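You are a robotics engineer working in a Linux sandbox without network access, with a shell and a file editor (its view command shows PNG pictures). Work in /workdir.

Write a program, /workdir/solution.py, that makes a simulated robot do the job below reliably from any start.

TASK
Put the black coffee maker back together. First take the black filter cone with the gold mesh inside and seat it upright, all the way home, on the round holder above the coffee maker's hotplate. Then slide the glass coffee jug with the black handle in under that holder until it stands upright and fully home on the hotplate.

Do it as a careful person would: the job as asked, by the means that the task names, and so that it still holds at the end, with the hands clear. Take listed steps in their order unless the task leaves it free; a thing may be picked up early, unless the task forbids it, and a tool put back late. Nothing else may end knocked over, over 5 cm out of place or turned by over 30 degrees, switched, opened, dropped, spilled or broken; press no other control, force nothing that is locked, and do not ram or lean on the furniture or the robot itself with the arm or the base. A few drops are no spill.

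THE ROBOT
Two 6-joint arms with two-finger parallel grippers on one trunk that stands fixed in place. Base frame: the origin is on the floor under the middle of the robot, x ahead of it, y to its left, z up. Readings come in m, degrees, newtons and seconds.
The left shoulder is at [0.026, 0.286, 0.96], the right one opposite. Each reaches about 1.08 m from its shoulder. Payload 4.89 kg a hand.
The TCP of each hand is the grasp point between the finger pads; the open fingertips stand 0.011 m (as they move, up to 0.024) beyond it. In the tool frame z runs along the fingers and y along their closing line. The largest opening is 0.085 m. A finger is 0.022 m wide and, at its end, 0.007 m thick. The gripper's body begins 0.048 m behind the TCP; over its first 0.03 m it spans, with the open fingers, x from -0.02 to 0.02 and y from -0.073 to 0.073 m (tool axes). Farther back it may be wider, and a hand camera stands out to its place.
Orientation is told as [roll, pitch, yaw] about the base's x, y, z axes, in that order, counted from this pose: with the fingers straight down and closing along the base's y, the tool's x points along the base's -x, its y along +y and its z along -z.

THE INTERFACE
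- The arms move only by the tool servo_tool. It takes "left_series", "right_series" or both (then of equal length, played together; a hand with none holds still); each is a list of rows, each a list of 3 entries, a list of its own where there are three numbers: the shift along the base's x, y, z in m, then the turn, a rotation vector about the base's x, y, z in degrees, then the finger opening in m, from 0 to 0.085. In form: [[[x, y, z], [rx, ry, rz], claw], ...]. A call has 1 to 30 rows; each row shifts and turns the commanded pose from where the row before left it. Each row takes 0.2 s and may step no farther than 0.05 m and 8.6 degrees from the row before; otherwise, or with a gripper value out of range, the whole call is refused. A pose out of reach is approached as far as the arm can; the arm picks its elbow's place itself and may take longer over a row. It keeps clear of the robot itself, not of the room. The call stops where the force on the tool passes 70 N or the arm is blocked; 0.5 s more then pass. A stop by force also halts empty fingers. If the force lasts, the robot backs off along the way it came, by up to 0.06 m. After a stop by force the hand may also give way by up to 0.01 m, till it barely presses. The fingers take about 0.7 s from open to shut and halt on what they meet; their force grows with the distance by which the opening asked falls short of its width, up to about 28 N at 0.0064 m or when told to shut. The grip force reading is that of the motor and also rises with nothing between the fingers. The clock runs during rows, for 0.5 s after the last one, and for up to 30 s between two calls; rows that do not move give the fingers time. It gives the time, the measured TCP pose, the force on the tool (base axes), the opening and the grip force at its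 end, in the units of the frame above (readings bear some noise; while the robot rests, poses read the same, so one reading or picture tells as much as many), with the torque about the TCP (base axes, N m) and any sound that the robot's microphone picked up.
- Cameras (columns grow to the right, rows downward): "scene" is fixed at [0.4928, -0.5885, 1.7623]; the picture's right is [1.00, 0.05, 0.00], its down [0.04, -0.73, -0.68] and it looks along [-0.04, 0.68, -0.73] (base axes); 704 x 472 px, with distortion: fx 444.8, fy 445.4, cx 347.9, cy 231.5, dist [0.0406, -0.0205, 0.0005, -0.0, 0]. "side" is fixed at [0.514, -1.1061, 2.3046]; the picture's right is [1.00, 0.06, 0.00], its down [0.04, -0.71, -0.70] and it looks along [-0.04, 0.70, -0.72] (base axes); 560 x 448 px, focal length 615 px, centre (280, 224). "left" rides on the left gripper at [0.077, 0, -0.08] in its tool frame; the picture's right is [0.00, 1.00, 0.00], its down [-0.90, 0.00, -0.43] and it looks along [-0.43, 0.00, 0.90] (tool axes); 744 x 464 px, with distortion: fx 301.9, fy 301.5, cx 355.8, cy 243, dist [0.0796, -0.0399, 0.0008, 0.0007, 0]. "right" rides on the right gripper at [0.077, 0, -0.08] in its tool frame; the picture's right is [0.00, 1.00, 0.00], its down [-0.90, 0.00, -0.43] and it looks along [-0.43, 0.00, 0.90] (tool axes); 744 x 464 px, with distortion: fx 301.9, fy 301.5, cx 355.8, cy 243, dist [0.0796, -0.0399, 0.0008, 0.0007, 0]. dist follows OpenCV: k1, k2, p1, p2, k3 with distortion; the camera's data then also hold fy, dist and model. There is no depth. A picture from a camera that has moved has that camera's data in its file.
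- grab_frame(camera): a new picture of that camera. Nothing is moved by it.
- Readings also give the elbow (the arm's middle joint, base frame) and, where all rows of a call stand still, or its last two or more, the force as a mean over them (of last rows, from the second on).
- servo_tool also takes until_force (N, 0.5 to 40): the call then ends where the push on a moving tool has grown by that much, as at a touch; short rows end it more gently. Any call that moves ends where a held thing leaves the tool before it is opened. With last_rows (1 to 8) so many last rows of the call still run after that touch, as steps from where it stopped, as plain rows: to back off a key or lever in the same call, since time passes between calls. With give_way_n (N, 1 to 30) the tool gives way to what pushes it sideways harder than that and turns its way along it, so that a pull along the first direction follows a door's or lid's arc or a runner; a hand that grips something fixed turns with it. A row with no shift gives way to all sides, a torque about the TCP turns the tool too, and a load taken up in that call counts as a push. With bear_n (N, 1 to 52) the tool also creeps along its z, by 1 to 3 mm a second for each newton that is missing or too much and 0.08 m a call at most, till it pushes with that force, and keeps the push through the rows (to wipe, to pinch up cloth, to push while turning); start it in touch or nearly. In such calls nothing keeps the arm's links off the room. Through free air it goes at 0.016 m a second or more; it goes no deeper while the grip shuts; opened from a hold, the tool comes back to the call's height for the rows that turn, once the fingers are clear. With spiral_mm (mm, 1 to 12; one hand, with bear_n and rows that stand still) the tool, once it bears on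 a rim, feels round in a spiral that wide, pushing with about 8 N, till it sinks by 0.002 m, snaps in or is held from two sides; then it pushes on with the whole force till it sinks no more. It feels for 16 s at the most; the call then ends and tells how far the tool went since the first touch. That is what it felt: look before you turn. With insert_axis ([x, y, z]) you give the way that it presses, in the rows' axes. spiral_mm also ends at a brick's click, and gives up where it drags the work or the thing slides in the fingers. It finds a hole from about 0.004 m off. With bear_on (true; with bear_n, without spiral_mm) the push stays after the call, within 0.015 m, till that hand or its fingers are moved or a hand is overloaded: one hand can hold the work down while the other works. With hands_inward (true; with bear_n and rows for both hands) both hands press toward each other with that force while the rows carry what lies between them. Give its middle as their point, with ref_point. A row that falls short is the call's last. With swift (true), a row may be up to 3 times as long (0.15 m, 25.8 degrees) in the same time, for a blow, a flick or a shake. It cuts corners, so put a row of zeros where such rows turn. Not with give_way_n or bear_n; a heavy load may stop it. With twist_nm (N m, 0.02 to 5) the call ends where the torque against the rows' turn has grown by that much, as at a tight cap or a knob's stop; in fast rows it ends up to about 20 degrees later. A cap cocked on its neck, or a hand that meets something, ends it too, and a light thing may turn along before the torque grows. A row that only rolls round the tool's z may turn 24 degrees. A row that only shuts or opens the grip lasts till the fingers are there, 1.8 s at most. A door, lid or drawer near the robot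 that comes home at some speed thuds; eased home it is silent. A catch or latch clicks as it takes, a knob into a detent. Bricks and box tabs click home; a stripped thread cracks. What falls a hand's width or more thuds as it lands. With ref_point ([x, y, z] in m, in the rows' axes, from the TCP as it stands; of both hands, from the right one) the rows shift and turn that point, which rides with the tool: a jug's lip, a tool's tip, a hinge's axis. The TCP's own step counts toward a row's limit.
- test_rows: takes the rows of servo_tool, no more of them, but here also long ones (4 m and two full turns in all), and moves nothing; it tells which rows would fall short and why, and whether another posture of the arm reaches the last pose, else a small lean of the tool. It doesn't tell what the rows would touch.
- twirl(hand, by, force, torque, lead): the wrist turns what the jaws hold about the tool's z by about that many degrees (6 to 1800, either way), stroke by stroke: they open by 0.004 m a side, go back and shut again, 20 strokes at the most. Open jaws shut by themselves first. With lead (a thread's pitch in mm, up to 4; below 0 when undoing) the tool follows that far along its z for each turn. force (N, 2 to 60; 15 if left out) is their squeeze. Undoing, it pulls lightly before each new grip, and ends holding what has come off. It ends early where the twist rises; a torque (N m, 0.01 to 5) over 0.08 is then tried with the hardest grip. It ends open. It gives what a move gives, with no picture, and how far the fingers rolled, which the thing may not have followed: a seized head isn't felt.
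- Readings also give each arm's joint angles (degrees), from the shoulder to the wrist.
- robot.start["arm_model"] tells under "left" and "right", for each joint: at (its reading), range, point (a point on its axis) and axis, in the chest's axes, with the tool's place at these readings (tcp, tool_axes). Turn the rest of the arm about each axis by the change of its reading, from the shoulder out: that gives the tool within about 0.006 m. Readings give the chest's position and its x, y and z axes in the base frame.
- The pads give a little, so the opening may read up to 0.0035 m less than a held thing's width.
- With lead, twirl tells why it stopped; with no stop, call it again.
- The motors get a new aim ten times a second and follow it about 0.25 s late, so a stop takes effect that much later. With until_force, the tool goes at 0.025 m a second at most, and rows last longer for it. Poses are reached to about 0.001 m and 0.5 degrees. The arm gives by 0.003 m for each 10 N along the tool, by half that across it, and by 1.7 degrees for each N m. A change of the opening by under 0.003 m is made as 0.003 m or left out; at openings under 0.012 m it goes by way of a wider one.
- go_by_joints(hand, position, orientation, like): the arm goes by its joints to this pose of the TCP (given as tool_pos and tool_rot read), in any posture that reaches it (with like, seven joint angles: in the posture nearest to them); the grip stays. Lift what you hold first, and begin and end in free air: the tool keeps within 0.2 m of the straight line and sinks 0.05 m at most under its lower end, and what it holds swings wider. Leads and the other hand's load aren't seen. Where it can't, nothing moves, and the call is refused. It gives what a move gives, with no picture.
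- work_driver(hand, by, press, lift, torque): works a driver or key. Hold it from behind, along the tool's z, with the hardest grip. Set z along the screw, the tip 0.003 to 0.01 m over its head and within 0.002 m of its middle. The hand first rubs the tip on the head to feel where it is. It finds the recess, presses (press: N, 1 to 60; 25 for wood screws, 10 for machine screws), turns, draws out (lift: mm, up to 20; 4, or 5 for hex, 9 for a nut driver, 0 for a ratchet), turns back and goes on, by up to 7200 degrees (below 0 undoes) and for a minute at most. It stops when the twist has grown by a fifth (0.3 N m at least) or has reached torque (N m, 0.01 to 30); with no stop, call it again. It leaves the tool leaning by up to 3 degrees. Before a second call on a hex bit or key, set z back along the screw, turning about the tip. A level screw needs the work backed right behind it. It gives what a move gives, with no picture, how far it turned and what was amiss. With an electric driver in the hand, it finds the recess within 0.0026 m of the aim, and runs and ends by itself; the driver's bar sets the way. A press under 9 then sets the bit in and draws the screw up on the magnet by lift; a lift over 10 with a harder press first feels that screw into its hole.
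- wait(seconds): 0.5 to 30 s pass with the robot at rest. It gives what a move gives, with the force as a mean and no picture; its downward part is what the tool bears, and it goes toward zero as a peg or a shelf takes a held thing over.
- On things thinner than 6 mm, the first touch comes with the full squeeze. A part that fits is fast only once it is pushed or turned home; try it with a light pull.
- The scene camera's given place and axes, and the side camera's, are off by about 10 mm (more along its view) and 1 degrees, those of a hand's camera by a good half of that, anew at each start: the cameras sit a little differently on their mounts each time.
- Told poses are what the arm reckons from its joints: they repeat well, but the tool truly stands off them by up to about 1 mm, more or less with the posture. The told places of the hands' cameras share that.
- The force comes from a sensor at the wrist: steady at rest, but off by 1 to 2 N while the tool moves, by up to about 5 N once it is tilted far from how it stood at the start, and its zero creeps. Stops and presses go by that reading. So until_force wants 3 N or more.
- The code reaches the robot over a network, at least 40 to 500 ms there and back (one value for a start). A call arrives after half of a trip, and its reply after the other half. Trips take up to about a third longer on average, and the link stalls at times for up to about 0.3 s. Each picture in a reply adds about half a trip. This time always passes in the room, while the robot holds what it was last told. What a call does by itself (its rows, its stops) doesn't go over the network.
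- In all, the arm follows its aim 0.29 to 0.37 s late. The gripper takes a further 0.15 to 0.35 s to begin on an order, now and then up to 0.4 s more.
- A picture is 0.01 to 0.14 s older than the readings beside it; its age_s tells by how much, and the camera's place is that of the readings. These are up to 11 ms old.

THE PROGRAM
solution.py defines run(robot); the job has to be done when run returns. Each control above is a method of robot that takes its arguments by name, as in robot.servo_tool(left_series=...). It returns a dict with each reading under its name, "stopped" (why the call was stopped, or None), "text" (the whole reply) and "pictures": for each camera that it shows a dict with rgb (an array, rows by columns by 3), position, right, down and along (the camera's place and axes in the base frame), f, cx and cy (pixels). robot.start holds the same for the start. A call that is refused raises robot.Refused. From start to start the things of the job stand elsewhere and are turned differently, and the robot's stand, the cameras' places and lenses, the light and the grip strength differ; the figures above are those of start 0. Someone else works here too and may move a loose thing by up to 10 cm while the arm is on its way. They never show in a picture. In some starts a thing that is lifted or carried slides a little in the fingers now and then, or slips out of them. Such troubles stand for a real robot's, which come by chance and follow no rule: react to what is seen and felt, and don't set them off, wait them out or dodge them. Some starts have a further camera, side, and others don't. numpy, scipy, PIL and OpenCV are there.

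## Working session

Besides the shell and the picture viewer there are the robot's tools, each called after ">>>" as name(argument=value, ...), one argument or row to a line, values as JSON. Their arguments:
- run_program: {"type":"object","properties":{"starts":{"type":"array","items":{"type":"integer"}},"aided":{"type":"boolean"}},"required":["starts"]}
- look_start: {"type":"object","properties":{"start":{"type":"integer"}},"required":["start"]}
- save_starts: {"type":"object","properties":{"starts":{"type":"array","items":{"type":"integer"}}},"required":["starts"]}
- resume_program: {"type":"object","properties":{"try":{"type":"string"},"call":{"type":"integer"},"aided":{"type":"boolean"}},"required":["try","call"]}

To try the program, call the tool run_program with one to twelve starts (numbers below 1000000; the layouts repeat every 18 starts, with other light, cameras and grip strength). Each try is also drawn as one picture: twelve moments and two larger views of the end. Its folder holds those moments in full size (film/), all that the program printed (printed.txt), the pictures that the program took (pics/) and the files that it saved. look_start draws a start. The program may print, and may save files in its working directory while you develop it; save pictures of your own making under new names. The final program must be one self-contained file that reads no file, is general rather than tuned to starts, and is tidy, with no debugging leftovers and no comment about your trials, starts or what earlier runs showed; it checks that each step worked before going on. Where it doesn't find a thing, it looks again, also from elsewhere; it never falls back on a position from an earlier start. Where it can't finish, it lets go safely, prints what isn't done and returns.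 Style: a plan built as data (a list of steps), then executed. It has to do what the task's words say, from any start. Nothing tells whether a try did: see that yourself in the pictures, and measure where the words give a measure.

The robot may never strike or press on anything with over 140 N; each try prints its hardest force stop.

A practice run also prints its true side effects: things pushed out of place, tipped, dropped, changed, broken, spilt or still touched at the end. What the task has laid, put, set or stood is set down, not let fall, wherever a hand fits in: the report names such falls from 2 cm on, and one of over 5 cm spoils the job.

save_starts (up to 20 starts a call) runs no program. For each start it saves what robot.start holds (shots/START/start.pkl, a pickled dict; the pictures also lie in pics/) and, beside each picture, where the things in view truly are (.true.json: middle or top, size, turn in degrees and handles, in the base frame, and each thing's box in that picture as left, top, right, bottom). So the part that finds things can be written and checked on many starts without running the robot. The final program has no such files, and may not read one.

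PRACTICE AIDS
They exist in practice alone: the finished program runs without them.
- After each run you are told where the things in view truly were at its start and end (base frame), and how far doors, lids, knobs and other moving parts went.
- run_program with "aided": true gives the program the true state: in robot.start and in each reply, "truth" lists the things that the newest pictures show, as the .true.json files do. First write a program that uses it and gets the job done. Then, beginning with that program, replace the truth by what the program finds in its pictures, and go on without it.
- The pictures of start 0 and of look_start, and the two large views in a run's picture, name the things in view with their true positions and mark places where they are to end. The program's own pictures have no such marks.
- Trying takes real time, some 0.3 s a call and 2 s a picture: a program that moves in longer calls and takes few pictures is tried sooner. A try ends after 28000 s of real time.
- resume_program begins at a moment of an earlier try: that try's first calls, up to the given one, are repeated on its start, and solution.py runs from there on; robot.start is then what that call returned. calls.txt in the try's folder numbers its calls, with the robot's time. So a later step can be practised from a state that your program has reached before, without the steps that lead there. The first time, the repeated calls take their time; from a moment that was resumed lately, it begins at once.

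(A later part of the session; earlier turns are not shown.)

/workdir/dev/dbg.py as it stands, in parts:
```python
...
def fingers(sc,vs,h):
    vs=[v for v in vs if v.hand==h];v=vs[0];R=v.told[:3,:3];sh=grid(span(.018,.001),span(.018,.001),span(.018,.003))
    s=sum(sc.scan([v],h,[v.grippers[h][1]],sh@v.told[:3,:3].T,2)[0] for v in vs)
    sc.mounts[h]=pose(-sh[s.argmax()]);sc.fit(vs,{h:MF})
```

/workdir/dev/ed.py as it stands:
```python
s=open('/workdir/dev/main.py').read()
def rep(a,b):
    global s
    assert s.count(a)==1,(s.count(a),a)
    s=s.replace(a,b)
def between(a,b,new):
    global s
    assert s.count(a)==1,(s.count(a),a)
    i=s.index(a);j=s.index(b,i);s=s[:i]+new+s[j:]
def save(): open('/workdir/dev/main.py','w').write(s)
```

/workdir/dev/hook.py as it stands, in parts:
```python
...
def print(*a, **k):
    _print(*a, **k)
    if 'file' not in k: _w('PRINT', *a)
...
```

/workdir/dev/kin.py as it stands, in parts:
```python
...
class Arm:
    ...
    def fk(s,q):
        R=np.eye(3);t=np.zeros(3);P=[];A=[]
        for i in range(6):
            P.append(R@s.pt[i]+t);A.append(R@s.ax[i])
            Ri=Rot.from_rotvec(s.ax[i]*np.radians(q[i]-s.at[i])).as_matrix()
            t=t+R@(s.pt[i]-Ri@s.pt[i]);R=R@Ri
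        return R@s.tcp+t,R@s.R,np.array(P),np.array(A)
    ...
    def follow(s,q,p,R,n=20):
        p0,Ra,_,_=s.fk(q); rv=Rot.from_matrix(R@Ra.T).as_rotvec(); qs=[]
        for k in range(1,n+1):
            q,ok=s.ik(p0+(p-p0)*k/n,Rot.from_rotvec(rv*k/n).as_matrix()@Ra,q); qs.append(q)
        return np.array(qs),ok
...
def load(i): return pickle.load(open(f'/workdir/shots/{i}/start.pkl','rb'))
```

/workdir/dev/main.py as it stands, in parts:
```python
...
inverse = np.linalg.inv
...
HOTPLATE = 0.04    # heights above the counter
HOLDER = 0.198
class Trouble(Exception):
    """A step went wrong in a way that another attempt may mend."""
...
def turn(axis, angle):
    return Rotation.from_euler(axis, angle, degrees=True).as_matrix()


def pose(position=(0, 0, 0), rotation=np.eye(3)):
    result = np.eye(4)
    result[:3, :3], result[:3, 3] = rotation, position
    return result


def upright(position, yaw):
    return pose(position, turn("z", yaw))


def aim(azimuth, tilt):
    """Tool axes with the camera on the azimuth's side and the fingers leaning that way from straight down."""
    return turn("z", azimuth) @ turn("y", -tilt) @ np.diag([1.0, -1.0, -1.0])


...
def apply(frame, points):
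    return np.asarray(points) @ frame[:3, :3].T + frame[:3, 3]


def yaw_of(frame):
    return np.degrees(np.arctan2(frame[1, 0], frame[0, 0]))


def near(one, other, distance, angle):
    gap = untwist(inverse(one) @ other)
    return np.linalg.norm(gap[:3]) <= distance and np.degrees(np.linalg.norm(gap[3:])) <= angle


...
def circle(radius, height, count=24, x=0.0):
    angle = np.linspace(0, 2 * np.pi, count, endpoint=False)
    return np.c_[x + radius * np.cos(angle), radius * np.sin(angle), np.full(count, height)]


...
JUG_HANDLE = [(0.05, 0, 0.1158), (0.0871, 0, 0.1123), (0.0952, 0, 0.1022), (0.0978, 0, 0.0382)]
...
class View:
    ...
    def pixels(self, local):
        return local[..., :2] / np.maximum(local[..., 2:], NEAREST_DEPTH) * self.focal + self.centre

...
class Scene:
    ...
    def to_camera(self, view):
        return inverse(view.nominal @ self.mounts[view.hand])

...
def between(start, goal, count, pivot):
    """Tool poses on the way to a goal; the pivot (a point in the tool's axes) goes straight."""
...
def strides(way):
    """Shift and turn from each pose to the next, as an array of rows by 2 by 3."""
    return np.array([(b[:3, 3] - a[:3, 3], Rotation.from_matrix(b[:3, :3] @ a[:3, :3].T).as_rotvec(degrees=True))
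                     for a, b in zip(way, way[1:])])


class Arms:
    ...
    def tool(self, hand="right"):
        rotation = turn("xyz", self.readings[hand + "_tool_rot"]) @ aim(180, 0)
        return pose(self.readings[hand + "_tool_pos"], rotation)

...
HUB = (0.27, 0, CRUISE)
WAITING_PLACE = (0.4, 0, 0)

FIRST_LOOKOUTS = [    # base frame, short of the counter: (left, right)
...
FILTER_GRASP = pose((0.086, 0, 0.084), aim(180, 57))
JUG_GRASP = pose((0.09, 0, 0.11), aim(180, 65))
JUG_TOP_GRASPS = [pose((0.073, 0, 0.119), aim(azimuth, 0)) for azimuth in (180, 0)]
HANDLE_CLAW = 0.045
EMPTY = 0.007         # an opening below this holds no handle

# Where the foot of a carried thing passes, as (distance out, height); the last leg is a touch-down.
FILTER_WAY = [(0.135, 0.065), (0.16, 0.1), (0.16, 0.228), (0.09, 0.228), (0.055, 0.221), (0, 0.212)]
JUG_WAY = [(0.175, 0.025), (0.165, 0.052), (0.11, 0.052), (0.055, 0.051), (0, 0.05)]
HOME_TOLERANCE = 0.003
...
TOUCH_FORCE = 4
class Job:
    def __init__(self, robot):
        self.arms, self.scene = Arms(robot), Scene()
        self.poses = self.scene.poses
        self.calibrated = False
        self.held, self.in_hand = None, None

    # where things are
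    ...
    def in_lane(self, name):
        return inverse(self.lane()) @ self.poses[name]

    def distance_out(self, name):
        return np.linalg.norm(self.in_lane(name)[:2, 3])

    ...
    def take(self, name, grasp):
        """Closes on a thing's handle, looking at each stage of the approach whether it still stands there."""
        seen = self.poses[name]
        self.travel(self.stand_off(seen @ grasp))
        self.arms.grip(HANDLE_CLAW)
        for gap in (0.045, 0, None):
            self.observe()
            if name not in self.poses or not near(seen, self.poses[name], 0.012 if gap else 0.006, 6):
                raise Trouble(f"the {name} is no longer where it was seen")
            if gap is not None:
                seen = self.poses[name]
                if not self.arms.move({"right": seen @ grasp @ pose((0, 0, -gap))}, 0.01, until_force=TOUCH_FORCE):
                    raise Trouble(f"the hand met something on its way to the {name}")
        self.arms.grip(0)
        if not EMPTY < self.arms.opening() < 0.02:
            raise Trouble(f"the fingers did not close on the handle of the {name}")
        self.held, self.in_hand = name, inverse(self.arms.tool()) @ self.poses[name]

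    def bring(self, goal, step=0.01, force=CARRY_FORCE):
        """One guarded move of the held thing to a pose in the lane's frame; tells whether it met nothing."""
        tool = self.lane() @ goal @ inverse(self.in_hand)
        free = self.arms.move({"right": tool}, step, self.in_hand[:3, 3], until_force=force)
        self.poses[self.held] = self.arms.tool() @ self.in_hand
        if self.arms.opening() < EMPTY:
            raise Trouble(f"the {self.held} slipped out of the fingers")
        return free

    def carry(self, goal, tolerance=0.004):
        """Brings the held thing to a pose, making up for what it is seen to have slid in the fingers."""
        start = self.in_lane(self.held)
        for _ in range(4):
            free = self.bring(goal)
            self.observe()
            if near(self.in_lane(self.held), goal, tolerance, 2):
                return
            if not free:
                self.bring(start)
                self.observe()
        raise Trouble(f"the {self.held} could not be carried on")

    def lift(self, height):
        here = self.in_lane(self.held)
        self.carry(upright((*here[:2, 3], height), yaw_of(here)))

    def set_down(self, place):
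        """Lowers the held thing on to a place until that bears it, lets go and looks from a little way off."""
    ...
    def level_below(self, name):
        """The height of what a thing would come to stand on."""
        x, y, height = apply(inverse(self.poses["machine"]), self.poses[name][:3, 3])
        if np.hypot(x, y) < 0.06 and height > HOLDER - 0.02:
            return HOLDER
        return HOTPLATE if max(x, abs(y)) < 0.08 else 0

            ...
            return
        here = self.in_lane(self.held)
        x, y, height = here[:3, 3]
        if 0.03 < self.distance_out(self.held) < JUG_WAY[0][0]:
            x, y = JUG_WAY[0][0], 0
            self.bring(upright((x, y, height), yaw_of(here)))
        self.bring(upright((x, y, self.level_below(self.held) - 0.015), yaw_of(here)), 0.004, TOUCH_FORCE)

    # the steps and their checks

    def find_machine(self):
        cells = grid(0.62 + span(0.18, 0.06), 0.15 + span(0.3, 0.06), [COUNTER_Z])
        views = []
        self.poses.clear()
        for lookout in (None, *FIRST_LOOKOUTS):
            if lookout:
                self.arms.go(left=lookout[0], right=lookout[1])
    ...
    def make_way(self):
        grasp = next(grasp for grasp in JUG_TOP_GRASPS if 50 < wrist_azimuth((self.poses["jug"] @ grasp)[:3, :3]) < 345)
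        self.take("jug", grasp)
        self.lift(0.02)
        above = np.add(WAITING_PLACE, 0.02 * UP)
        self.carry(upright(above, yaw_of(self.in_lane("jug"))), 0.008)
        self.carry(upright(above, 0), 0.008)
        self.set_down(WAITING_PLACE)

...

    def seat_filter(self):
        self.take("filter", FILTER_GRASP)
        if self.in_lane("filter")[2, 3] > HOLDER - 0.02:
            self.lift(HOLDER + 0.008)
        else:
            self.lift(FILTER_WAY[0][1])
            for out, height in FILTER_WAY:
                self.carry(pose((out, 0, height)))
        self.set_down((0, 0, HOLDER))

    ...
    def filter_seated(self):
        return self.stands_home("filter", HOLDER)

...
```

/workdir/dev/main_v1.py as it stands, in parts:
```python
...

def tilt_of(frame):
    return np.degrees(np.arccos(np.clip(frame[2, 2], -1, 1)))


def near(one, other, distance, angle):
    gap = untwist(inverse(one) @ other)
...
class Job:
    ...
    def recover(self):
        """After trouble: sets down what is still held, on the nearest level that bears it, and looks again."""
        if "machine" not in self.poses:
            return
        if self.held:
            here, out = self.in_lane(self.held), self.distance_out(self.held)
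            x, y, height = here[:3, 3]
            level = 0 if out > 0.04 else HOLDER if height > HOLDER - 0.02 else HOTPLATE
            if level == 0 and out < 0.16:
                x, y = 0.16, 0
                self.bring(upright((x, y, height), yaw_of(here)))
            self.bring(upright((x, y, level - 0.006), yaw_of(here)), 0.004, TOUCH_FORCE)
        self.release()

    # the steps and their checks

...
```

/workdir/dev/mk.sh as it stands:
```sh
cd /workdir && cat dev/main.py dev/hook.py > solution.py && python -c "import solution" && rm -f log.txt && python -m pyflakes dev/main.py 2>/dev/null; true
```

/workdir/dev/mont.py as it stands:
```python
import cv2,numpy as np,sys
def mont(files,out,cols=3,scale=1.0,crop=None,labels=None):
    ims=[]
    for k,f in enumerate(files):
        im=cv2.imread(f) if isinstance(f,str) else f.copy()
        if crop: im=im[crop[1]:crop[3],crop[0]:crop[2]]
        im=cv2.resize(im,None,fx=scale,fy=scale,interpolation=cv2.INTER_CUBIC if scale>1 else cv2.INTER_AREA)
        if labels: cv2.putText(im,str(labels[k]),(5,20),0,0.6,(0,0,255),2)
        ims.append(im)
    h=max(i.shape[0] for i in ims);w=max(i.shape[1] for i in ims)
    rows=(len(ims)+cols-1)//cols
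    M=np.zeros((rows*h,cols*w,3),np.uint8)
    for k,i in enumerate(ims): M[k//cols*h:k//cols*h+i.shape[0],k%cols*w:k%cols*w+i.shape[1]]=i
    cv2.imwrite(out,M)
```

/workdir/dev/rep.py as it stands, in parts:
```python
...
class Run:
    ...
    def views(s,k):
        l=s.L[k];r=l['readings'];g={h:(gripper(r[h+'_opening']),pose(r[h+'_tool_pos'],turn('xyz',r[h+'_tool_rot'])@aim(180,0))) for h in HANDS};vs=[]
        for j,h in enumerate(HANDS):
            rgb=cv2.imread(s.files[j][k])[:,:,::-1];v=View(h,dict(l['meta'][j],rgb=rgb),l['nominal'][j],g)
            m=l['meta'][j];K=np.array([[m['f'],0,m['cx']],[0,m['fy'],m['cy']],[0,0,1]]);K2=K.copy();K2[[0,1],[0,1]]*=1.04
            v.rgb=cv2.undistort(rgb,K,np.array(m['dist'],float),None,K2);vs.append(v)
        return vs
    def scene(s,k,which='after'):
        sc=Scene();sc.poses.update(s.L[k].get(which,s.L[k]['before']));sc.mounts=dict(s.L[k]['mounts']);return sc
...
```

>>> resume_program(
  try="007_start20",
  call=68,
)

```text
start 20: the program ran to its end; ended at 139 s after 14 calls; force stops 0; side effects: filter cone is still touched; picture: runs/009_start20/film.png
truly, at the start (base frame, m): permanent mesh coffee filter middle [0.548, 0.202, 0.988], turned -90.0 degrees; coffee maker filter seat top [0.548, 0.22, 1.098], turned -84.0 degrees; coffee jug middle [0.632, -0.094, 0.962], turned 99.0 degrees; coffee maker hotplate top [0.548, 0.22, 0.94], turned -84.0 degrees; coffee maker water tank middle [0.531, 0.379, 1.133], turned -84.0 degrees; microwave timer dial middle [0.633, -0.104, 1.529], turned to 0.0 degrees (shut 0.0, open 300.0); hood light button middle [0.566, -0.34, 1.476], slid to -0.0 (shut 0.0, open 0.003); coffee maker middle [0.54, 0.295, 1.077], turned -84.0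 degrees; microwave door middle [0.661, 0.131, 1.576], turned to 0.0 degrees (shut 0.0, open 100.0); coffee maker switch middle [0.468, 0.177, 0.921], slid to -0.0 (shut 0.0, open 0.003); coffee maker plug middle [0.71, 0.488, 1.1], turned 0.0 degrees
truly, at the end (base frame, m): permanent mesh coffee filter middle [0.54, 0.062, 0.956], turned -94.0 degrees; coffee maker filter seat top [0.548, 0.22, 1.098], turned -84.0 degrees; coffee jug middle [0.523, -0.2, 0.962], turned -93.0 degrees; coffee maker hotplate top [0.548, 0.22, 0.94], turned -84.0 degrees; coffee maker switch middle [0.468, 0.177, 0.921], slid to -0.0 (shut 0.0, open 0.003); toaster cancel button middle [0.768, 0.086, 0.936], slid to -0.0 (shut 0.0, open 0.002); cutlery drawer middle [0.606, -0.11, 0.777], slid to 0.0 (shut 0.0, open 0.408); kitchen roll middle [0.8, -0.075, 1.021], turned -90.0 degrees; kitchen roll holder middle [0.8, -0.075, 1.062], turned -90.0 degrees; toaster browning dial middle [0.823, 0.062, 0.936], turned to 100.0 degrees (shut 0.0, open 250.0); coffee maker water tank middle [0.531, 0.379, 1.133], turned -84.0 degrees; coffee maker middle [0.54, 0.295, 1.077], turned -84.0 degrees; toaster lever middle [0.824, 0.153, 1.023], slid to -0.0 (shut 0.0, open 0.072); toaster middle [0.834, 0.181, 0.99], turned -20.0 degrees; kitchen roll middle [0.87, -0.19, 1.012], turned -90.0 degrees; utensil drawer middle [0.606, -0.11, 0.633], slid to 0.0 (shut 0.0, open 0.408)
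truly, parts that move: microwave timer dial turns from 0 (shut) to 300 (open) degrees: 0 at the start, 0 to 0 on the way, 0 at the end; hood light button slides from 0 (shut) to 3 (open) mm: -0 at the start, -0 to -0 on the way, -0 at the end; microwave door turns from 0 (shut) to 100 (open) degrees: 0 at the start, 0 to 0 on the way, 0 at the end; coffee maker switch slides from 0 (shut) to 3 (open) mm: -0 at the start, -0 to -0 on the way, -0 at the end; toaster cancel button slides from 0 (shut) to 2 (open) mm: -0 at the start, -0 to -0 on the way, -0 at the end; cutlery drawer slides from 0 (shut) to 408 (open) mm: 0 at the start, 0 to 0 on the way, 0 at the end; toaster browning dial turns from 0 (shut) to 250 (open) degrees: 100 at the start, 100 to 100 on the way, 100 at the end; toaster lever slides from 0 (shut) to 72 (open) mm: -0 at the start, -0 to -0 on the way, -0 at the end
132.9 [0.536, -0.0001, 1.0378] 0.014 29.3 [-0.4, 0.1, 1.4] [-0.35, 0.07, -0.12] None
134.8 [0.5359, -0.0001, 1.0262] 0.014 29.8 [-1.4, 0.8, 0.9] [-0.33, -0.01, -0.22] None
136.6 [0.5358, -0.0005, 1.0139] 0.014 29.8 [-0.4, 0.6, 0.9] [-0.29, 0.05, -0.1] None
138.6 [0.5358, -0.0003, 1.0087] 0.014 30.0 [-0.4, 0.4, 0.0] [-0.2, 0.04, -0.12] stopped in row 2 (right hand): the force on the tool changed by as much as was asked; the commanded pose now lies on the row's line, as far along as the tool got
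```

```bash
cd /workdir && cat > solution.py <<'E'
import cv2,numpy as np
def run(robot):
    ims=[]
    def pic():
        ims.append(np.vstack([robot.grab_frame(camera=c)['pictures'][c]['rgb'][::2,::2,::-1] for c in ('right','left')]))
    pic()
    for d in ([0,-.005,0],[0,.005,0],[0,0,.003],[0,0,.003]):
        r=robot.servo_tool(right_series=[[d,[0,0,0],0]]*4,until_force=6)
        print(r['clock'],r['right_tool_pos'],r['right_opening'],r['right_gripper_force'],r['right_force'],r['right_moment'],r['stopped'])
        pic()
        if r['stopped']: break
    cv2.imwrite('seq.png',np.hstack(ims))
E
```

```text
(no output)
```

>>> resume_program(
  try="007_start20",
  call=68,
)

```text
start 20: the program ran to its end; ended at 140 s after 14 calls; force stops 0; side effects: filter cone is still touched; picture: runs/010_start20/film.png
truly, at the start (base frame, m): permanent mesh coffee filter middle [0.548, 0.202, 0.988], turned -90.0 degrees; coffee maker filter seat top [0.548, 0.22, 1.098], turned -84.0 degrees; coffee jug middle [0.632, -0.094, 0.962], turned 99.0 degrees; coffee maker hotplate top [0.548, 0.22, 0.94], turned -84.0 degrees; coffee maker water tank middle [0.531, 0.379, 1.133], turned -84.0 degrees; microwave timer dial middle [0.633, -0.104, 1.529], turned to 0.0 degrees (shut 0.0, open 300.0); hood light button middle [0.566, -0.34, 1.476], slid to -0.0 (shut 0.0, open 0.003); coffee maker middle [0.54, 0.295, 1.077], turned -84.0 degrees; microwave door middle [0.661, 0.131, 1.576], turned to 0.0 degrees (shut 0.0, open 100.0); coffee maker switch middle [0.468, 0.177, 0.921], slid to -0.0 (shut 0.0, open 0.003); coffee maker plug middle [0.71, 0.488, 1.1], turned 0.0 degrees
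truly, at the end (base frame, m): permanent mesh coffee filter middle [0.54, 0.061, 1.02], turned -94.0 degrees; coffee maker filter seat top [0.548, 0.22, 1.098], turned -84.0 degrees; coffee jug middle [0.523, -0.2, 0.962], turned -93.0 degrees; coffee maker hotplate top [0.548, 0.22, 0.94], turned -84.0 degrees; coffee maker switch middle [0.468, 0.177, 0.921], slid to -0.0 (shut 0.0, open 0.003); kitchen roll middle [0.8, -0.075, 1.021], turned -90.0 degrees; toaster cancel button middle [0.768, 0.086, 0.936], slid to -0.0 (shut 0.0, open 0.002); kitchen roll holder middle [0.8, -0.075, 1.062], turned -90.0 degrees; coffee maker water tank middle [0.531, 0.379, 1.133], turned -84.0 degrees; cutlery drawer middle [0.606, -0.11, 0.777], slid to 0.0 (shut 0.0, open 0.408); toaster browning dial middle [0.823, 0.062, 0.936], turned to 100.0 degrees (shut 0.0, open 250.0); toaster lever middle [0.824, 0.153, 1.023], slid to -0.0 (shut 0.0, open 0.072); coffee maker middle [0.54, 0.295, 1.077], turned -84.0 degrees; toaster middle [0.834, 0.181, 0.99], turned -20.0 degrees; kitchen roll middle [0.87, -0.19, 1.012], turned -90.0 degrees
truly, parts that move: microwave timer dial turns from 0 (shut) to 300 (open) degrees: 0 at the start, 0 to 0 on the way, 0 at the end; hood light button slides from 0 (shut) to 3 (open) mm: -0 at the start, -0 to -0 on the way, -0 at the end; microwave door turns from 0 (shut) to 100 (open) degrees: 0 at the start, 0 to 0 on the way, 0 at the end; coffee maker switch slides from 0 (shut) to 3 (open) mm: -0 at the start, -0 to -0 on the way, -0 at the end; toaster cancel button slides from 0 (shut) to 2 (open) mm: -0 at the start, -0 to -0 on the way, -0 at the end; cutlery drawer slides from 0 (shut) to 408 (open) mm: 0 at the start, 0 to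 0 on the way, 0 at the end; toaster browning dial turns from 0 (shut) to 250 (open) degrees: 100 at the start, 100 to 100 on the way, 100 at the end; toaster lever slides from 0 (shut) to 72 (open) mm: -0 at the start, -0 to -0 on the way, -0 at the end
133.2 [0.5356, -0.0205, 1.0497] 0.014 29.9 [-0.1, 1.2, 0.8] [-0.33, 0.07, -0.08] None
135.4 [0.5355, 0.0, 1.0503] 0.014 29.8 [-0.8, 0.3, 0.6] [-0.24, 0.01, -0.16] None
137.6 [0.5356, -0.0005, 1.0616] 0.014 29.8 [-0.5, 0.8, -0.1] [-0.2, 0.05, -0.11] None
139.8 [0.5357, -0.0005, 1.074] 0.014 30.0 [0.1, 0.6, 0.5] [-0.27, 0.1, -0.08] None
```

```bash
cd /workdir/dev && cat > t1.py <<'E'
from rep import *
ims=[]
for r,k in (('007_start20',18),('007_start20',19),('007_start22',16),('007_start22',36)):
    R=Run(r);sc=R.scene(k);vs=R.views(k);n=R.L[k]['held'];T=vs[0].grippers['right'][1]
    ih=inverse(T)@sc.poses[n]
    pts={'filter':[(.06,0,.0853),(.06,0,.0761),(.0988,0,.0853),(.0988,0,.0761)],'jug':JUG_HANDLE}[n]
    print(r,k,'handle in tool (x,z) mm',np.round(apply(ih,pts)[:,[0,2]]*1e3,1).tolist())
    for v in vs:
        c=v.pixels(apply(sc.to_camera(v),T[:3,3])).astype(int);h=(60,120)[v.hand=='right'];crop=(c[0]-h,c[1]-h,c[0]+h,c[1]+h)
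        im=(255*(v.rgb[crop[1]:crop[3],crop[0]:crop[2],::-1]/255.)**.5).astype(np.uint8);ims.append(cv2.resize(im,(360,360),interpolation=cv2.INTER_CUBIC))
mont(ims,'/tmp/a.png',4)
E
python t1.py; grep -h -i -B2 -A1 "left the tool" ../runs/004_start*/printed.txt | cut -c1-220 | head -30; ls ../runs/004_start2
```

```text
007_start20 18 handle in tool (x,z) mm [[14.4, 21.1], [6.7, 26.1], [-6.6, -11.5], [-14.3, -6.5]]
007_start20 19 handle in tool (x,z) mm [[3.9, 27.1], [-4.5, 30.9], [-12.1, -8.2], [-20.5, -4.4]]
007_start22 16 handle in tool (x,z) mm [[2.9, 29.7], [-5.0, 34.4], [-17.0, -3.6], [-24.9, 1.1]]
007_start22 36 handle in tool (x,z) mm [[-10.6, 25.3], [-29.3, -6.9], [-41.8, -10.0], [-101.1, 14.3]]
   ee jug shut 21.9 slide [0. 0. 0.] tilt 0 foot 0.9 open 0.0136 35.7 [-0.4, -0.4, 0.8] None
   ee jug lift 24.9 slide [-0.  0. -1.] tilt 0 foot 0.924 open 0.0136 35.5 [-0.1, 0.1, -2.8] None
STOPPED stopped in row 4 (right hand): the held thing left the tool; the commanded pose is now the measured one
EV ee jug carry 26.7 slide [-14.  -1. -27.] tilt 0 foot 0.9 open 0.0 21.5 [0.0, 0.2, 0.1] stopped in row 4 (right hand): the held thing left the tool; the commanded pose is now the measured one
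LOST
--
   ee jug shut 13.4 slide [0. 0. 0.] tilt 0 foot 0.9 open 0.0136 23.8 [-0.5, -1.6, 1.1] None
STOPPED stopped in row 5 (right hand): the held thing left the tool; the commanded pose is now the measured one
EV ee jug lift 15.4 slide [ -8. -12. -27.] tilt 0 foot 0.9 open 0.0 14.4 [0.2, -0.2, -0.3] stopped in row 5 (right hand): the held thing left the tool; the commanded pose is now the measured one
LOST
calls.txt
film
film.png
pics
printed.txt
solution.py
```

View /tmp/a.png

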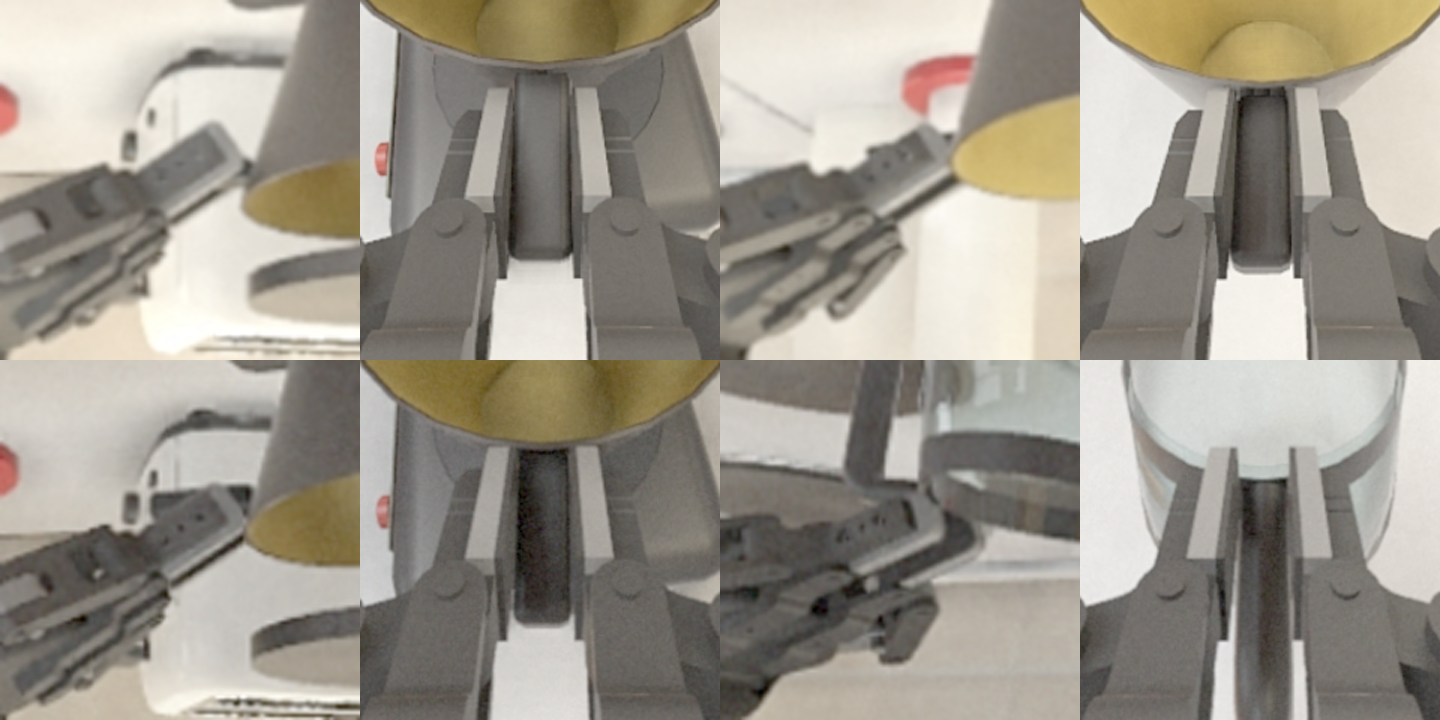

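```bash
cd /workdir/dev && python - <<'E'
from rep import *
R=Run('007_start20');l=R.L[19];sc=R.scene(19);T=R.views(19)[0].grippers['right'][1];ih=inverse(T)@sc.poses['filter']
lane=sc.poses['machine']@upright((0,0,0),-9);G=lane@pose((.135,0,.065))@inverse(ih)
rows=[[*s.tolist(),0] for s in strides(between(T,G,2,ih[:3,3]))]+[[[0,0,0],[0,0,0],0]]
print(np.round([r[0]+r[1] for r in rows],4))
open('/workdir/solution.py','w').write('''
def run(robot):
    r=robot.servo_tool(right_series=%r,until_force=6)
    print(r['clock'],r['right_tool_pos'],r['right_opening'],r['right_gripper_force'],r['right_force'],r['stopped'])
'''%rows)
E
```

```text
[[-0.0001 -0.0008  0.0041  4.3816 -0.3739  0.2578]
 [-0.     -0.0004  0.0035  4.3831 -0.3558  0.2578]
 [ 0.      0.      0.      0.      0.      0.    ]]
```

>>> resume_program(
  try="007_start20",
  call=68,
)

```text
start 20: the program ran to its end; ended at 133 s after 1 calls; force stops 0; side effects: filter cone is still touched; picture: runs/011_start20/film.png
truly, at the start (base frame, m): permanent mesh coffee filter middle [0.548, 0.202, 0.988], turned -90.0 degrees; coffee maker filter seat top [0.548, 0.22, 1.098], turned -84.0 degrees; coffee jug middle [0.632, -0.094, 0.962], turned 99.0 degrees; coffee maker hotplate top [0.548, 0.22, 0.94], turned -84.0 degrees; coffee maker water tank middle [0.531, 0.379, 1.133], turned -84.0 degrees; microwave timer dial middle [0.633, -0.104, 1.529], turned to 0.0 degrees (shut 0.0, open 300.0); hood light button middle [0.566, -0.34, 1.476], slid to -0.0 (shut 0.0, open 0.003); coffee maker middle [0.54, 0.295, 1.077], turned -84.0 degrees; microwave door middle [0.661, 0.131, 1.576], turned to 0.0 degrees (shut 0.0, open 100.0); coffee maker switch middle [0.468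, 0.177, 0.921], slid to -0.0 (shut 0.0, open 0.003); coffee maker plug middle [0.71, 0.488, 1.1], turned 0.0 degrees
truly, at the end (base frame, m): permanent mesh coffee filter middle [0.539, 0.067, 1.014], turned -93.0 degrees; coffee maker filter seat top [0.548, 0.22, 1.098], turned -84.0 degrees; coffee jug middle [0.523, -0.2, 0.962], turned -93.0 degrees; coffee maker hotplate top [0.548, 0.22, 0.94], turned -84.0 degrees; coffee maker switch middle [0.468, 0.177, 0.921], slid to -0.0 (shut 0.0, open 0.003); toaster cancel button middle [0.768, 0.086, 0.936], slid to -0.0 (shut 0.0, open 0.002); kitchen roll middle [0.8, -0.075, 1.021], turned -90.0 degrees; kitchen roll holder middle [0.8, -0.075, 1.062], turned -90.0 degrees; cutlery drawer middle [0.606, -0.11, 0.777], slid to 0.0 (shut 0.0, open 0.408); coffee maker water tank middle [0.531, 0.379, 1.133], turned -84.0 degrees; toaster browning dial middle [0.823, 0.062, 0.936], turned to 100.0 degrees (shut 0.0, open 250.0); toaster lever middle [0.824, 0.153, 1.023], slid to -0.0 (shut 0.0, open 0.072); coffee maker middle [0.54, 0.295, 1.077], turned -84.0 degrees; toaster middle [0.834, 0.181, 0.99], turned -20.0 degrees; kitchen roll middle [0.87, -0.19, 1.012], turned -90.0 degrees; utensil drawer middle [0.606, -0.11, 0.633], slid to 0.0 (shut 0.0, open 0.408)
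truly, parts that move: microwave timer dial turns from 0 (shut) to 300 (open) degrees: 0 at the start, 0 to 0 on the way, 0 at the end; hood light button slides from 0 (shut) to 3 (open) mm: -0 at the start, -0 to -0 on the way, -0 at the end; microwave door turns from 0 (shut) to 100 (open) degrees: 0 at the start, 0 to 0 on the way, 0 at the end; coffee maker switch slides from 0 (shut) to 3 (open) mm: -0 at the start, -0 to -0 on the way, -0 at the end; toaster cancel button slides from 0 (shut) to 2 (open) mm: -0 at the start, -0 to -0 on the way, -0 at the end; cutlery drawer slides from 0 (shut) to 408 (open) mm: 0 at the start, 0 to 0 on the way, 0 at the end; toaster browning dial turns from 0 (shut) to 250 (open) degrees: 100 at the start, 100 to 100 on the way, 100 at the end; toaster lever slides from 0 (shut) to 72 (open) mm: -0 at the start, -0 to -0 on the way, -0 at the end
132.5 [0.535, -0.0018, 1.0578] 0.014 30.0 [-1.8, 0.8, 0.8] None
```

```bash
cd /workdir/dev && cat > t4.py <<'E'
from rep import *
from kin import Arm
st=pickle.load(open('/workdir/shots/0/start.pkl','rb'));A=Arm(st,'right');print(A.rng.tolist())
for q in ([8,47,90,220,11,172],[8,46,91,216,11,169],[9,27,99,151,27,118]):
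    p,R,P,ax=A.fk(q);print(np.round(p,3),np.round(P[2:],3).tolist())
for H in ((.548,.12),(.648,.12),(.548,.22),(.648,.22)):
    lane=upright((*H,.9),-93)
    for (x,z) in ((.09,.15),(.265,.11),(.49,.11),(.086,.282),(.22,.084)):
        q=[9,27,99,151,27,118];o=''
        for t in (62,72,76,80,84):
            G=lane@pose((x,0,z),aim(180,t));qs,ok=A.follow(q,G[:3,3],G[:3,:3]);q=qs[-1];P=A.fk(q)[2]
            o+=' | %d: z%.3f j5 %3d j6 %2d'%(t,P[3:,2].min(),q[3],q[4])
        print(H,x,z,o)
E
python t4.py
```

```text
[[-170.0, 170.0], [-95.0, 112.0], [2.0, 164.0], [-66.0, 273.0], [-170.0, 170.0], [-175.0, 175.0]]
[0.638 0.037 1.057] [[0.367, -0.37, 1.25], [0.631, -0.332, 0.963], [0.614, -0.207, 0.963], [0.631, -0.105, 1.06]]
[0.639 0.037 1.058] [[0.362, -0.37, 1.255], [0.626, -0.333, 0.969], [0.609, -0.207, 0.969], [0.632, -0.105, 1.063]]
[0.644 0.027 1.051] [[0.249, -0.383, 1.339], [0.562, -0.333, 1.108], [0.543, -0.208, 1.108], [0.637, -0.103, 1.109]]
(0.548, 0.12) 0.09 0.15  | 62: z1.117 j5 155 j6 31 | 72: z1.068 j5 172 j6 22 | 76: z1.043 j5 181 j6 18 | 80: z1.015 j5 194 j6 15 | 84: z0.986 j5 209 j6 13
(0.548, 0.12) 0.265 0.11  | 62: z1.077 j5 116 j6 28 | 72: z1.054 j5 107 j6 19 | 76: z1.044 j5 100 j6 16 | 80: z1.035 j5  89 j6 13 | 84: z1.025 j5  73 j6 11
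(0.548, 0.12) 0.49 0.11  | 62: z1.077 j5  72 j6 42 | 72: z1.054 j5  61 j6 38 | 76: z1.044 j5  56 j6 37 | 80: z1.035 j5  51 j6 36 | 84: z1.025 j5  46 j6 36
(0.548, 0.12) 0.086 0.282  | 62: z1.249 j5 135 j6 31 | 72: z1.198 j5 153 j6 22 | 76: z1.174 j5 163 j6 19 | 80: z1.146 j5 175 j6 16 | 84: z1.118 j5 191 j6 13
(0.548, 0.12) 0.22 0.084  | 62: z1.051 j5 134 j6 28 | 72: z1.028 j5 132 j6 18 | 76: z1.018 j5 129 j6 14 | 80: z1.009 j5 123 j6 10 | 84: z0.999 j5 109 j6  7
(0.648, 0.12) 0.09 0.15  | 62: z1.117 j5 146 j6 30 | 72: z1.073 j5 161 j6 21 | 76: z1.048 j5 170 j6 17 | 80: z1.020 j5 182 j6 14 | 84: z0.989 j5 197 j6 12
(0.648, 0.12) 0.265 0.11  | 62: z1.077 j5 117 j6 28 | 72: z1.054 j5 110 j6 18 | 76: z1.044 j5 104 j6 15 | 80: z1.035 j5  94 j6 12 | 84: z1.025 j5  77 j6  9
(0.648, 0.12) 0.49 0.11  | 62: z1.077 j5  76 j6 38 | 72: z1.054 j5  62 j6 33 | 76: z1.044 j5  56 j6 31 | 80: z1.035 j5  49 j6 30 | 84: z1.025 j5  42 j6 29
(0.648, 0.12) 0.086 0.282  | 62: z1.249 j5 129 j6 30 | 72: z1.204 j5 145 j6 21 | 76: z1.179 j5 154 j6 17 | 80: z1.151 j5 166 j6 14 | 84: z1.120 j5 182 j6 12
(0.648, 0.12) 0.22 0.084  | 62: z1.051 j5 131 j6 28 | 72: z1.028 j5 130 j6 18 | 76: z1.018 j5 128 j6 14 | 80: z1.009 j5 124 j6 10 | 84: z0.999 j5 114 j6  6
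(0.548, 0.22) 0.09 0.15  | 62: z1.101 j5 167 j6 36 | 72: z1.047 j5 186 j6 29 | 76: z1.024 j5 195 j6 26 | 80: z1.001 j5 205 j6 24 | 84: z0.979 j5 215 j6 23
(0.548, 0.22) 0.265 0.11  | 62: z1.077 j5 145 j6 28 | 72: z1.054 j5 154 j6 18 | 76: z1.043 j5 159 j6 14 | 80: z1.020 j5 166 j6 10 | 84: z0.990 j5 180 j6  6
(0.548, 0.22) 0.49 0.11  | 62: z1.077 j5  86 j6 35 | 72: z1.054 j5  72 j6 29 | 76: z1.044 j5  66 j6 28 | 80: z1.035 j5  58 j6 26 | 84: z1.025 j5  51 j6 25
(0.548, 0.22) 0.086 0.282  | 62: z1.233 j5 149 j6 37 | 72: z1.179 j5 168 j6 29 | 76: z1.156 j5 178 j6 27 | 80: z1.133 j5 188 j6 25 | 84: z1.111 j5 199 j6 23
(0.548, 0.22) 0.22 0.084  | 62: z1.051 j5 160 j6 30 | 72: z1.012 j5 175 j6 20 | 76: z0.988 j5 183 j6 16 | 80: z0.960 j5 195 j6 13 | 84: z0.928 j5 211 j6 10
(0.648, 0.22) 0.09 0.15  | 62: z1.106 j5 156 j6 34 | 72: z1.052 j5 175 j6 26 | 76: z1.028 j5 184 j6 24 | 80: z1.003 j5 194 j6 22 | 84: z0.980 j5 204 j6 20
(0.648, 0.22) 0.265 0.11  | 62: z1.077 j5 139 j6 28 | 72: z1.054 j5 147 j6 18 | 76: z1.044 j5 152 j6 14 | 80: z1.021 j5 158 j6 10 | 84: z0.990 j5 171 j6  6
(0.648, 0.22) 0.49 0.11  | 62: z1.077 j5  90 j6 32 | 72: z1.054 j5  76 j6 26 | 76: z1.044 j5  68 j6 23 | 80: z1.035 j5  59 j6 22 | 84: z1.025 j5  49 j6 21
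(0.648, 0.22) 0.086 0.282  | 62: z1.238 j5 140 j6 35 | 72: z1.183 j5 159 j6 27 | 76: z1.159 j5 168 j6 24 | 80: z1.135 j5 179 j6 22 | 84: z1.112 j5 190 j6 20
(0.648, 0.22) 0.22 0.084  | 62: z1.051 j5 151 j6 29 | 72: z1.017 j5 164 j6 19 | 76: z0.993 j5 171 j6 16 | 80: z0.965 j5 182 j6 12 | 84: z0.931 j5 198 j6  9
```

```bash
cd /workdir/dev && cat > t5.py <<'E'
from rep import *
R=Run('007_start20');sc=R.scene(20);lane=sc.poses['machine']@upright((0,0,0),-9)
xs=np.arange(-.2,.8,.00125);ys=np.arange(.45,-.2,-.00125);X,Y=np.meshgrid(xs,ys);P=apply(lane,np.c_[X.ravel(),Y.ravel(),0*X.ravel()]);ims=[]
for k,j in ((1,1),(21,1),(24,1),(20,0)):
    v=R.views(k)[j];L=apply(sc.to_camera(v),P);u=v.pixels(L);u[L[:,2]<.01]=-5
    im=cv2.remap(np.ascontiguousarray(v.rgb[:,:,::-1]),u[:,0].reshape(X.shape).astype('f4'),u[:,1].reshape(X.shape).astype('f4'),1)
    for x in np.arange(-.1,.8,.1):
        for y in np.arange(-.1,.45,.1): 
            c=(int((x+.2)/.00125),int((.45-y)/.00125));cv2.circle(im,c,2,(0,0,255),-1)
            if abs(y)<1e-6: cv2.putText(im,'%.1f'%x,c,0,.45,(0,0,255),1)
    ims.append(im)
mont(ims,'/tmp/a.png',2)
E
python t5.py
```

```text
(no output)
```

View /tmp/a.png

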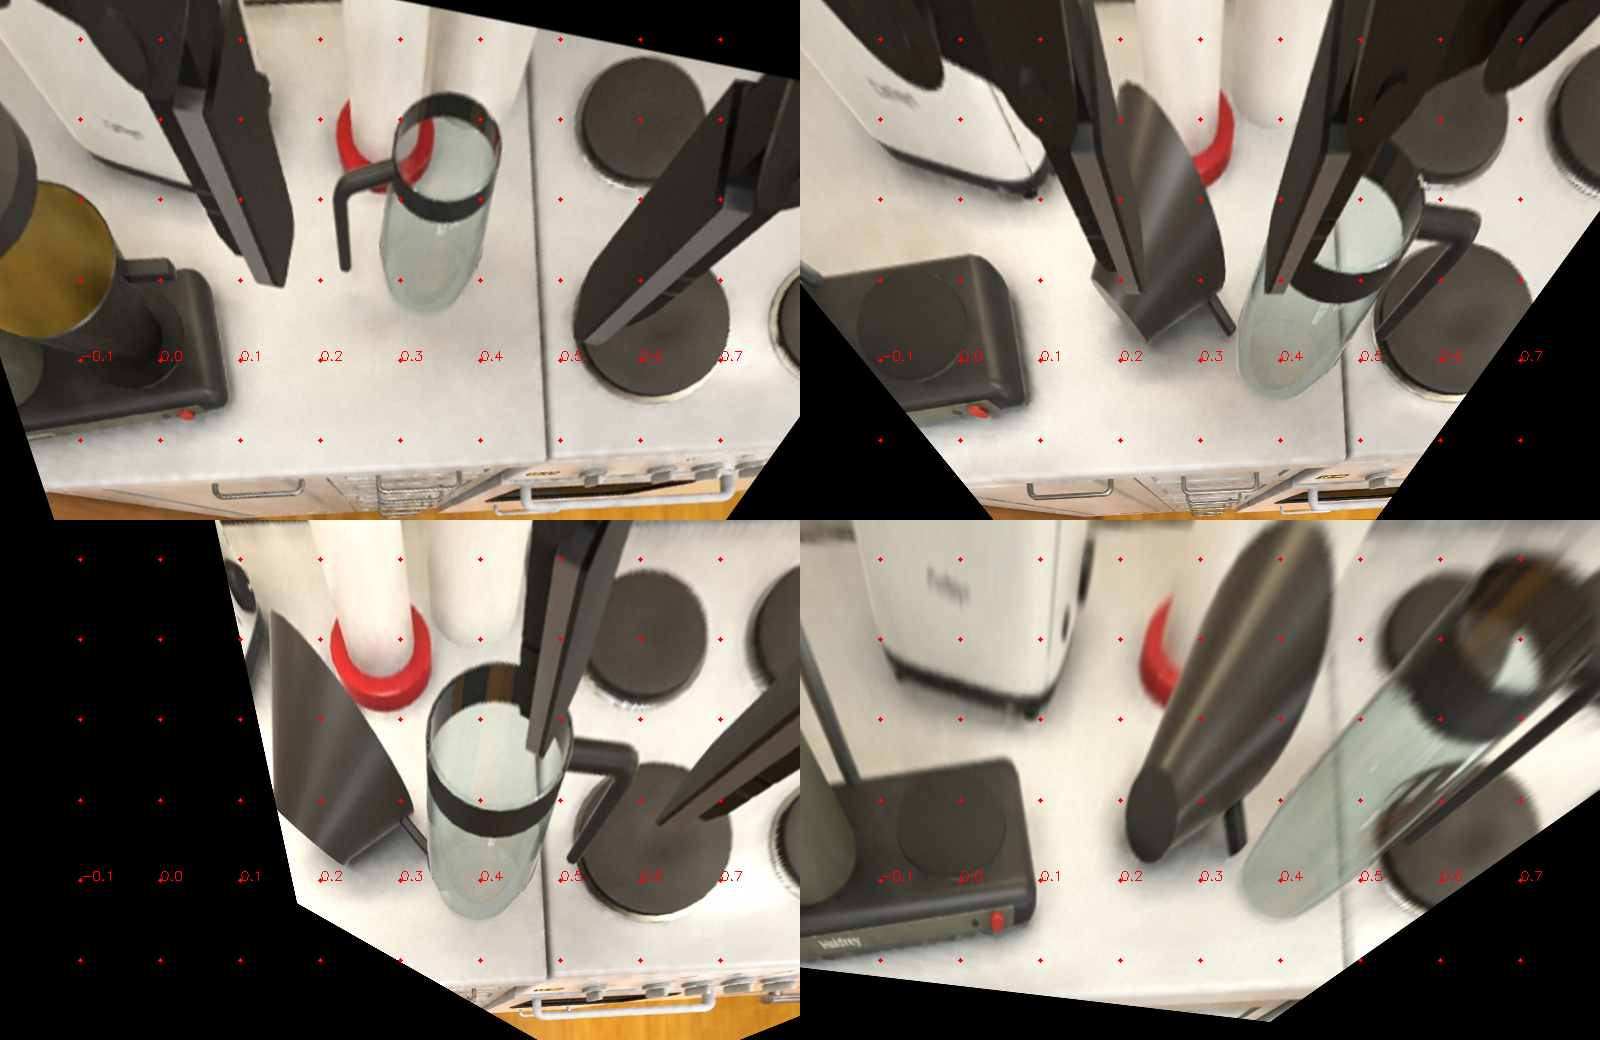

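```bash
cd /workdir/dev && python - <<'E'
from ed import *
rep('''WAITING_PLACE = (0.4, 0, 0)
''','''TURNING_PLACE = (0.38, 0.02)
WAITING_PLACE = (0.42, 0.13)
OFF_THE_BASE = 0.16   # from this far out a thing clears the machine on its way up or down
''')
rep('''JUG_GRASP = pose((0.09, 0, 0.11), aim(180, 65))''','''JUG_GRASP = pose((0.09, 0, 0.11), aim(180, 62))''')
rep('''EMPTY = 0.007         # an opening below this holds no handle
''','''EMPTY = 0.007         # an opening below this holds no handle
MOST_TILT = 76        # beyond this the forearm comes near the counter
''')
rep('''FILTER_WAY = [(0.135, 0.065), (0.16, 0.1), (0.16, 0.228), (0.09, 0.228), (0.055, 0.221), (0, 0.212)]
JUG_WAY = [(0.175, 0.025), (0.165, 0.052), (0.11, 0.052), (0.055, 0.051), (0, 0.05)]''',
'''FILTER_WAY = [(OFF_THE_BASE, 0.056), (OFF_THE_BASE, 0.228), (0.09, 0.228), (0.055, 0.221), (0, 0.212)]
JUG_WAY = [(0.17, 0.025), (OFF_THE_BASE, 0.052), (0.11, 0.052), (0.055, 0.051), (0, 0.05)]''')
rep('''def near(one''','''def tilt_of(frame):
    return np.degrees(np.arccos(np.clip(frame[2, 2], -1, 1)))


def near(one''')
rep('''        self.held, self.in_hand = None, None
''','''        self.held, self.in_hand, self.as_taken = None, None, None
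''')
rep('''        self.held, self.in_hand = name, inverse(self.arms.tool()) @ self.poses[name]
''','''        self.held = name
        self.in_hand = self.as_taken = inverse(self.arms.tool()) @ self.poses[name]

    def within_reach(self, goal):
        """A pose for the held thing, left leaning by as much as the hand would otherwise be tilted too far."""
        excess = 180 - tilt_of(goal @ inverse(self.in_hand)) - MOST_TILT
        return goal @ pose(rotation=turn("y", -max(excess, 0)))
''')
rep('''self.lane() @ goal @ inverse(self.in_hand)''','''self.lane() @ self.within_reach(goal) @ inverse(self.in_hand)''')
rep('''        """Brings the held thing to a pose, making up for what it is seen to have slid in the fingers."""
''','''        """Brings the held thing to a pose, making up for what it is seen to have slid in the fingers.

        One that has slid far is to be gripped anew, unless it is so high up that the holder is the nearest rest.
        """
''')
rep('''            if near(self.in_lane(self.held), goal, tolerance, 2):
''','''            if goal[2, 3] < HOLDER and not near(inverse(self.as_taken), inverse(self.in_hand), 0.007, 9):
                raise Trouble(f"the {self.held} has slid in the fingers")
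            if near(self.in_lane(self.held), self.within_reach(goal), tolerance, 2):
''')
between('''        here = self.in_lane(self.held)
        x, y, height = here[:3, 3]
        if 0.03 <''','''    # the steps and their checks''','''        here, out = self.in_lane(self.held), self.distance_out(self.held)
        place, yaw = here[:2, 3], yaw_of(here)
        if 0.03 < out < OFF_THE_BASE - 0.015:
            height = max(here[2, 3], HOTPLATE + 0.012)
            self.bring(upright((*place, height), yaw))
            place = (0, 0) if out < 0.09 and height < HOLDER / 2 else (OFF_THE_BASE, 0)
            self.bring(upright((*place, height), yaw))
        self.bring(upright((*place, self.level_below(self.held) - 0.015), yaw), 0.004, TOUCH_FORCE)

''')
between('''        above = np.add(WAITING''','''    def seat_filter''','''        self.carry(upright((*TURNING_PLACE, 0.02), yaw_of(self.in_lane("jug"))), 0.008)
        self.carry(upright((*WAITING_PLACE, 0.02), 0), 0.008)
        self.set_down((*WAITING_PLACE, 0))

    def way_made(self):
        jug = self.in_lane("jug")
        if jug[2, 3] > HOTPLATE / 2:
            return True
        return abs(yaw_of(jug)) < 22 and (self.filter_seated() or np.linalg.norm(jug[:2, 3] - WAITING_PLACE) < 0.025)

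''')
save()
E
sh mk.sh
```

```text
(no output)
```

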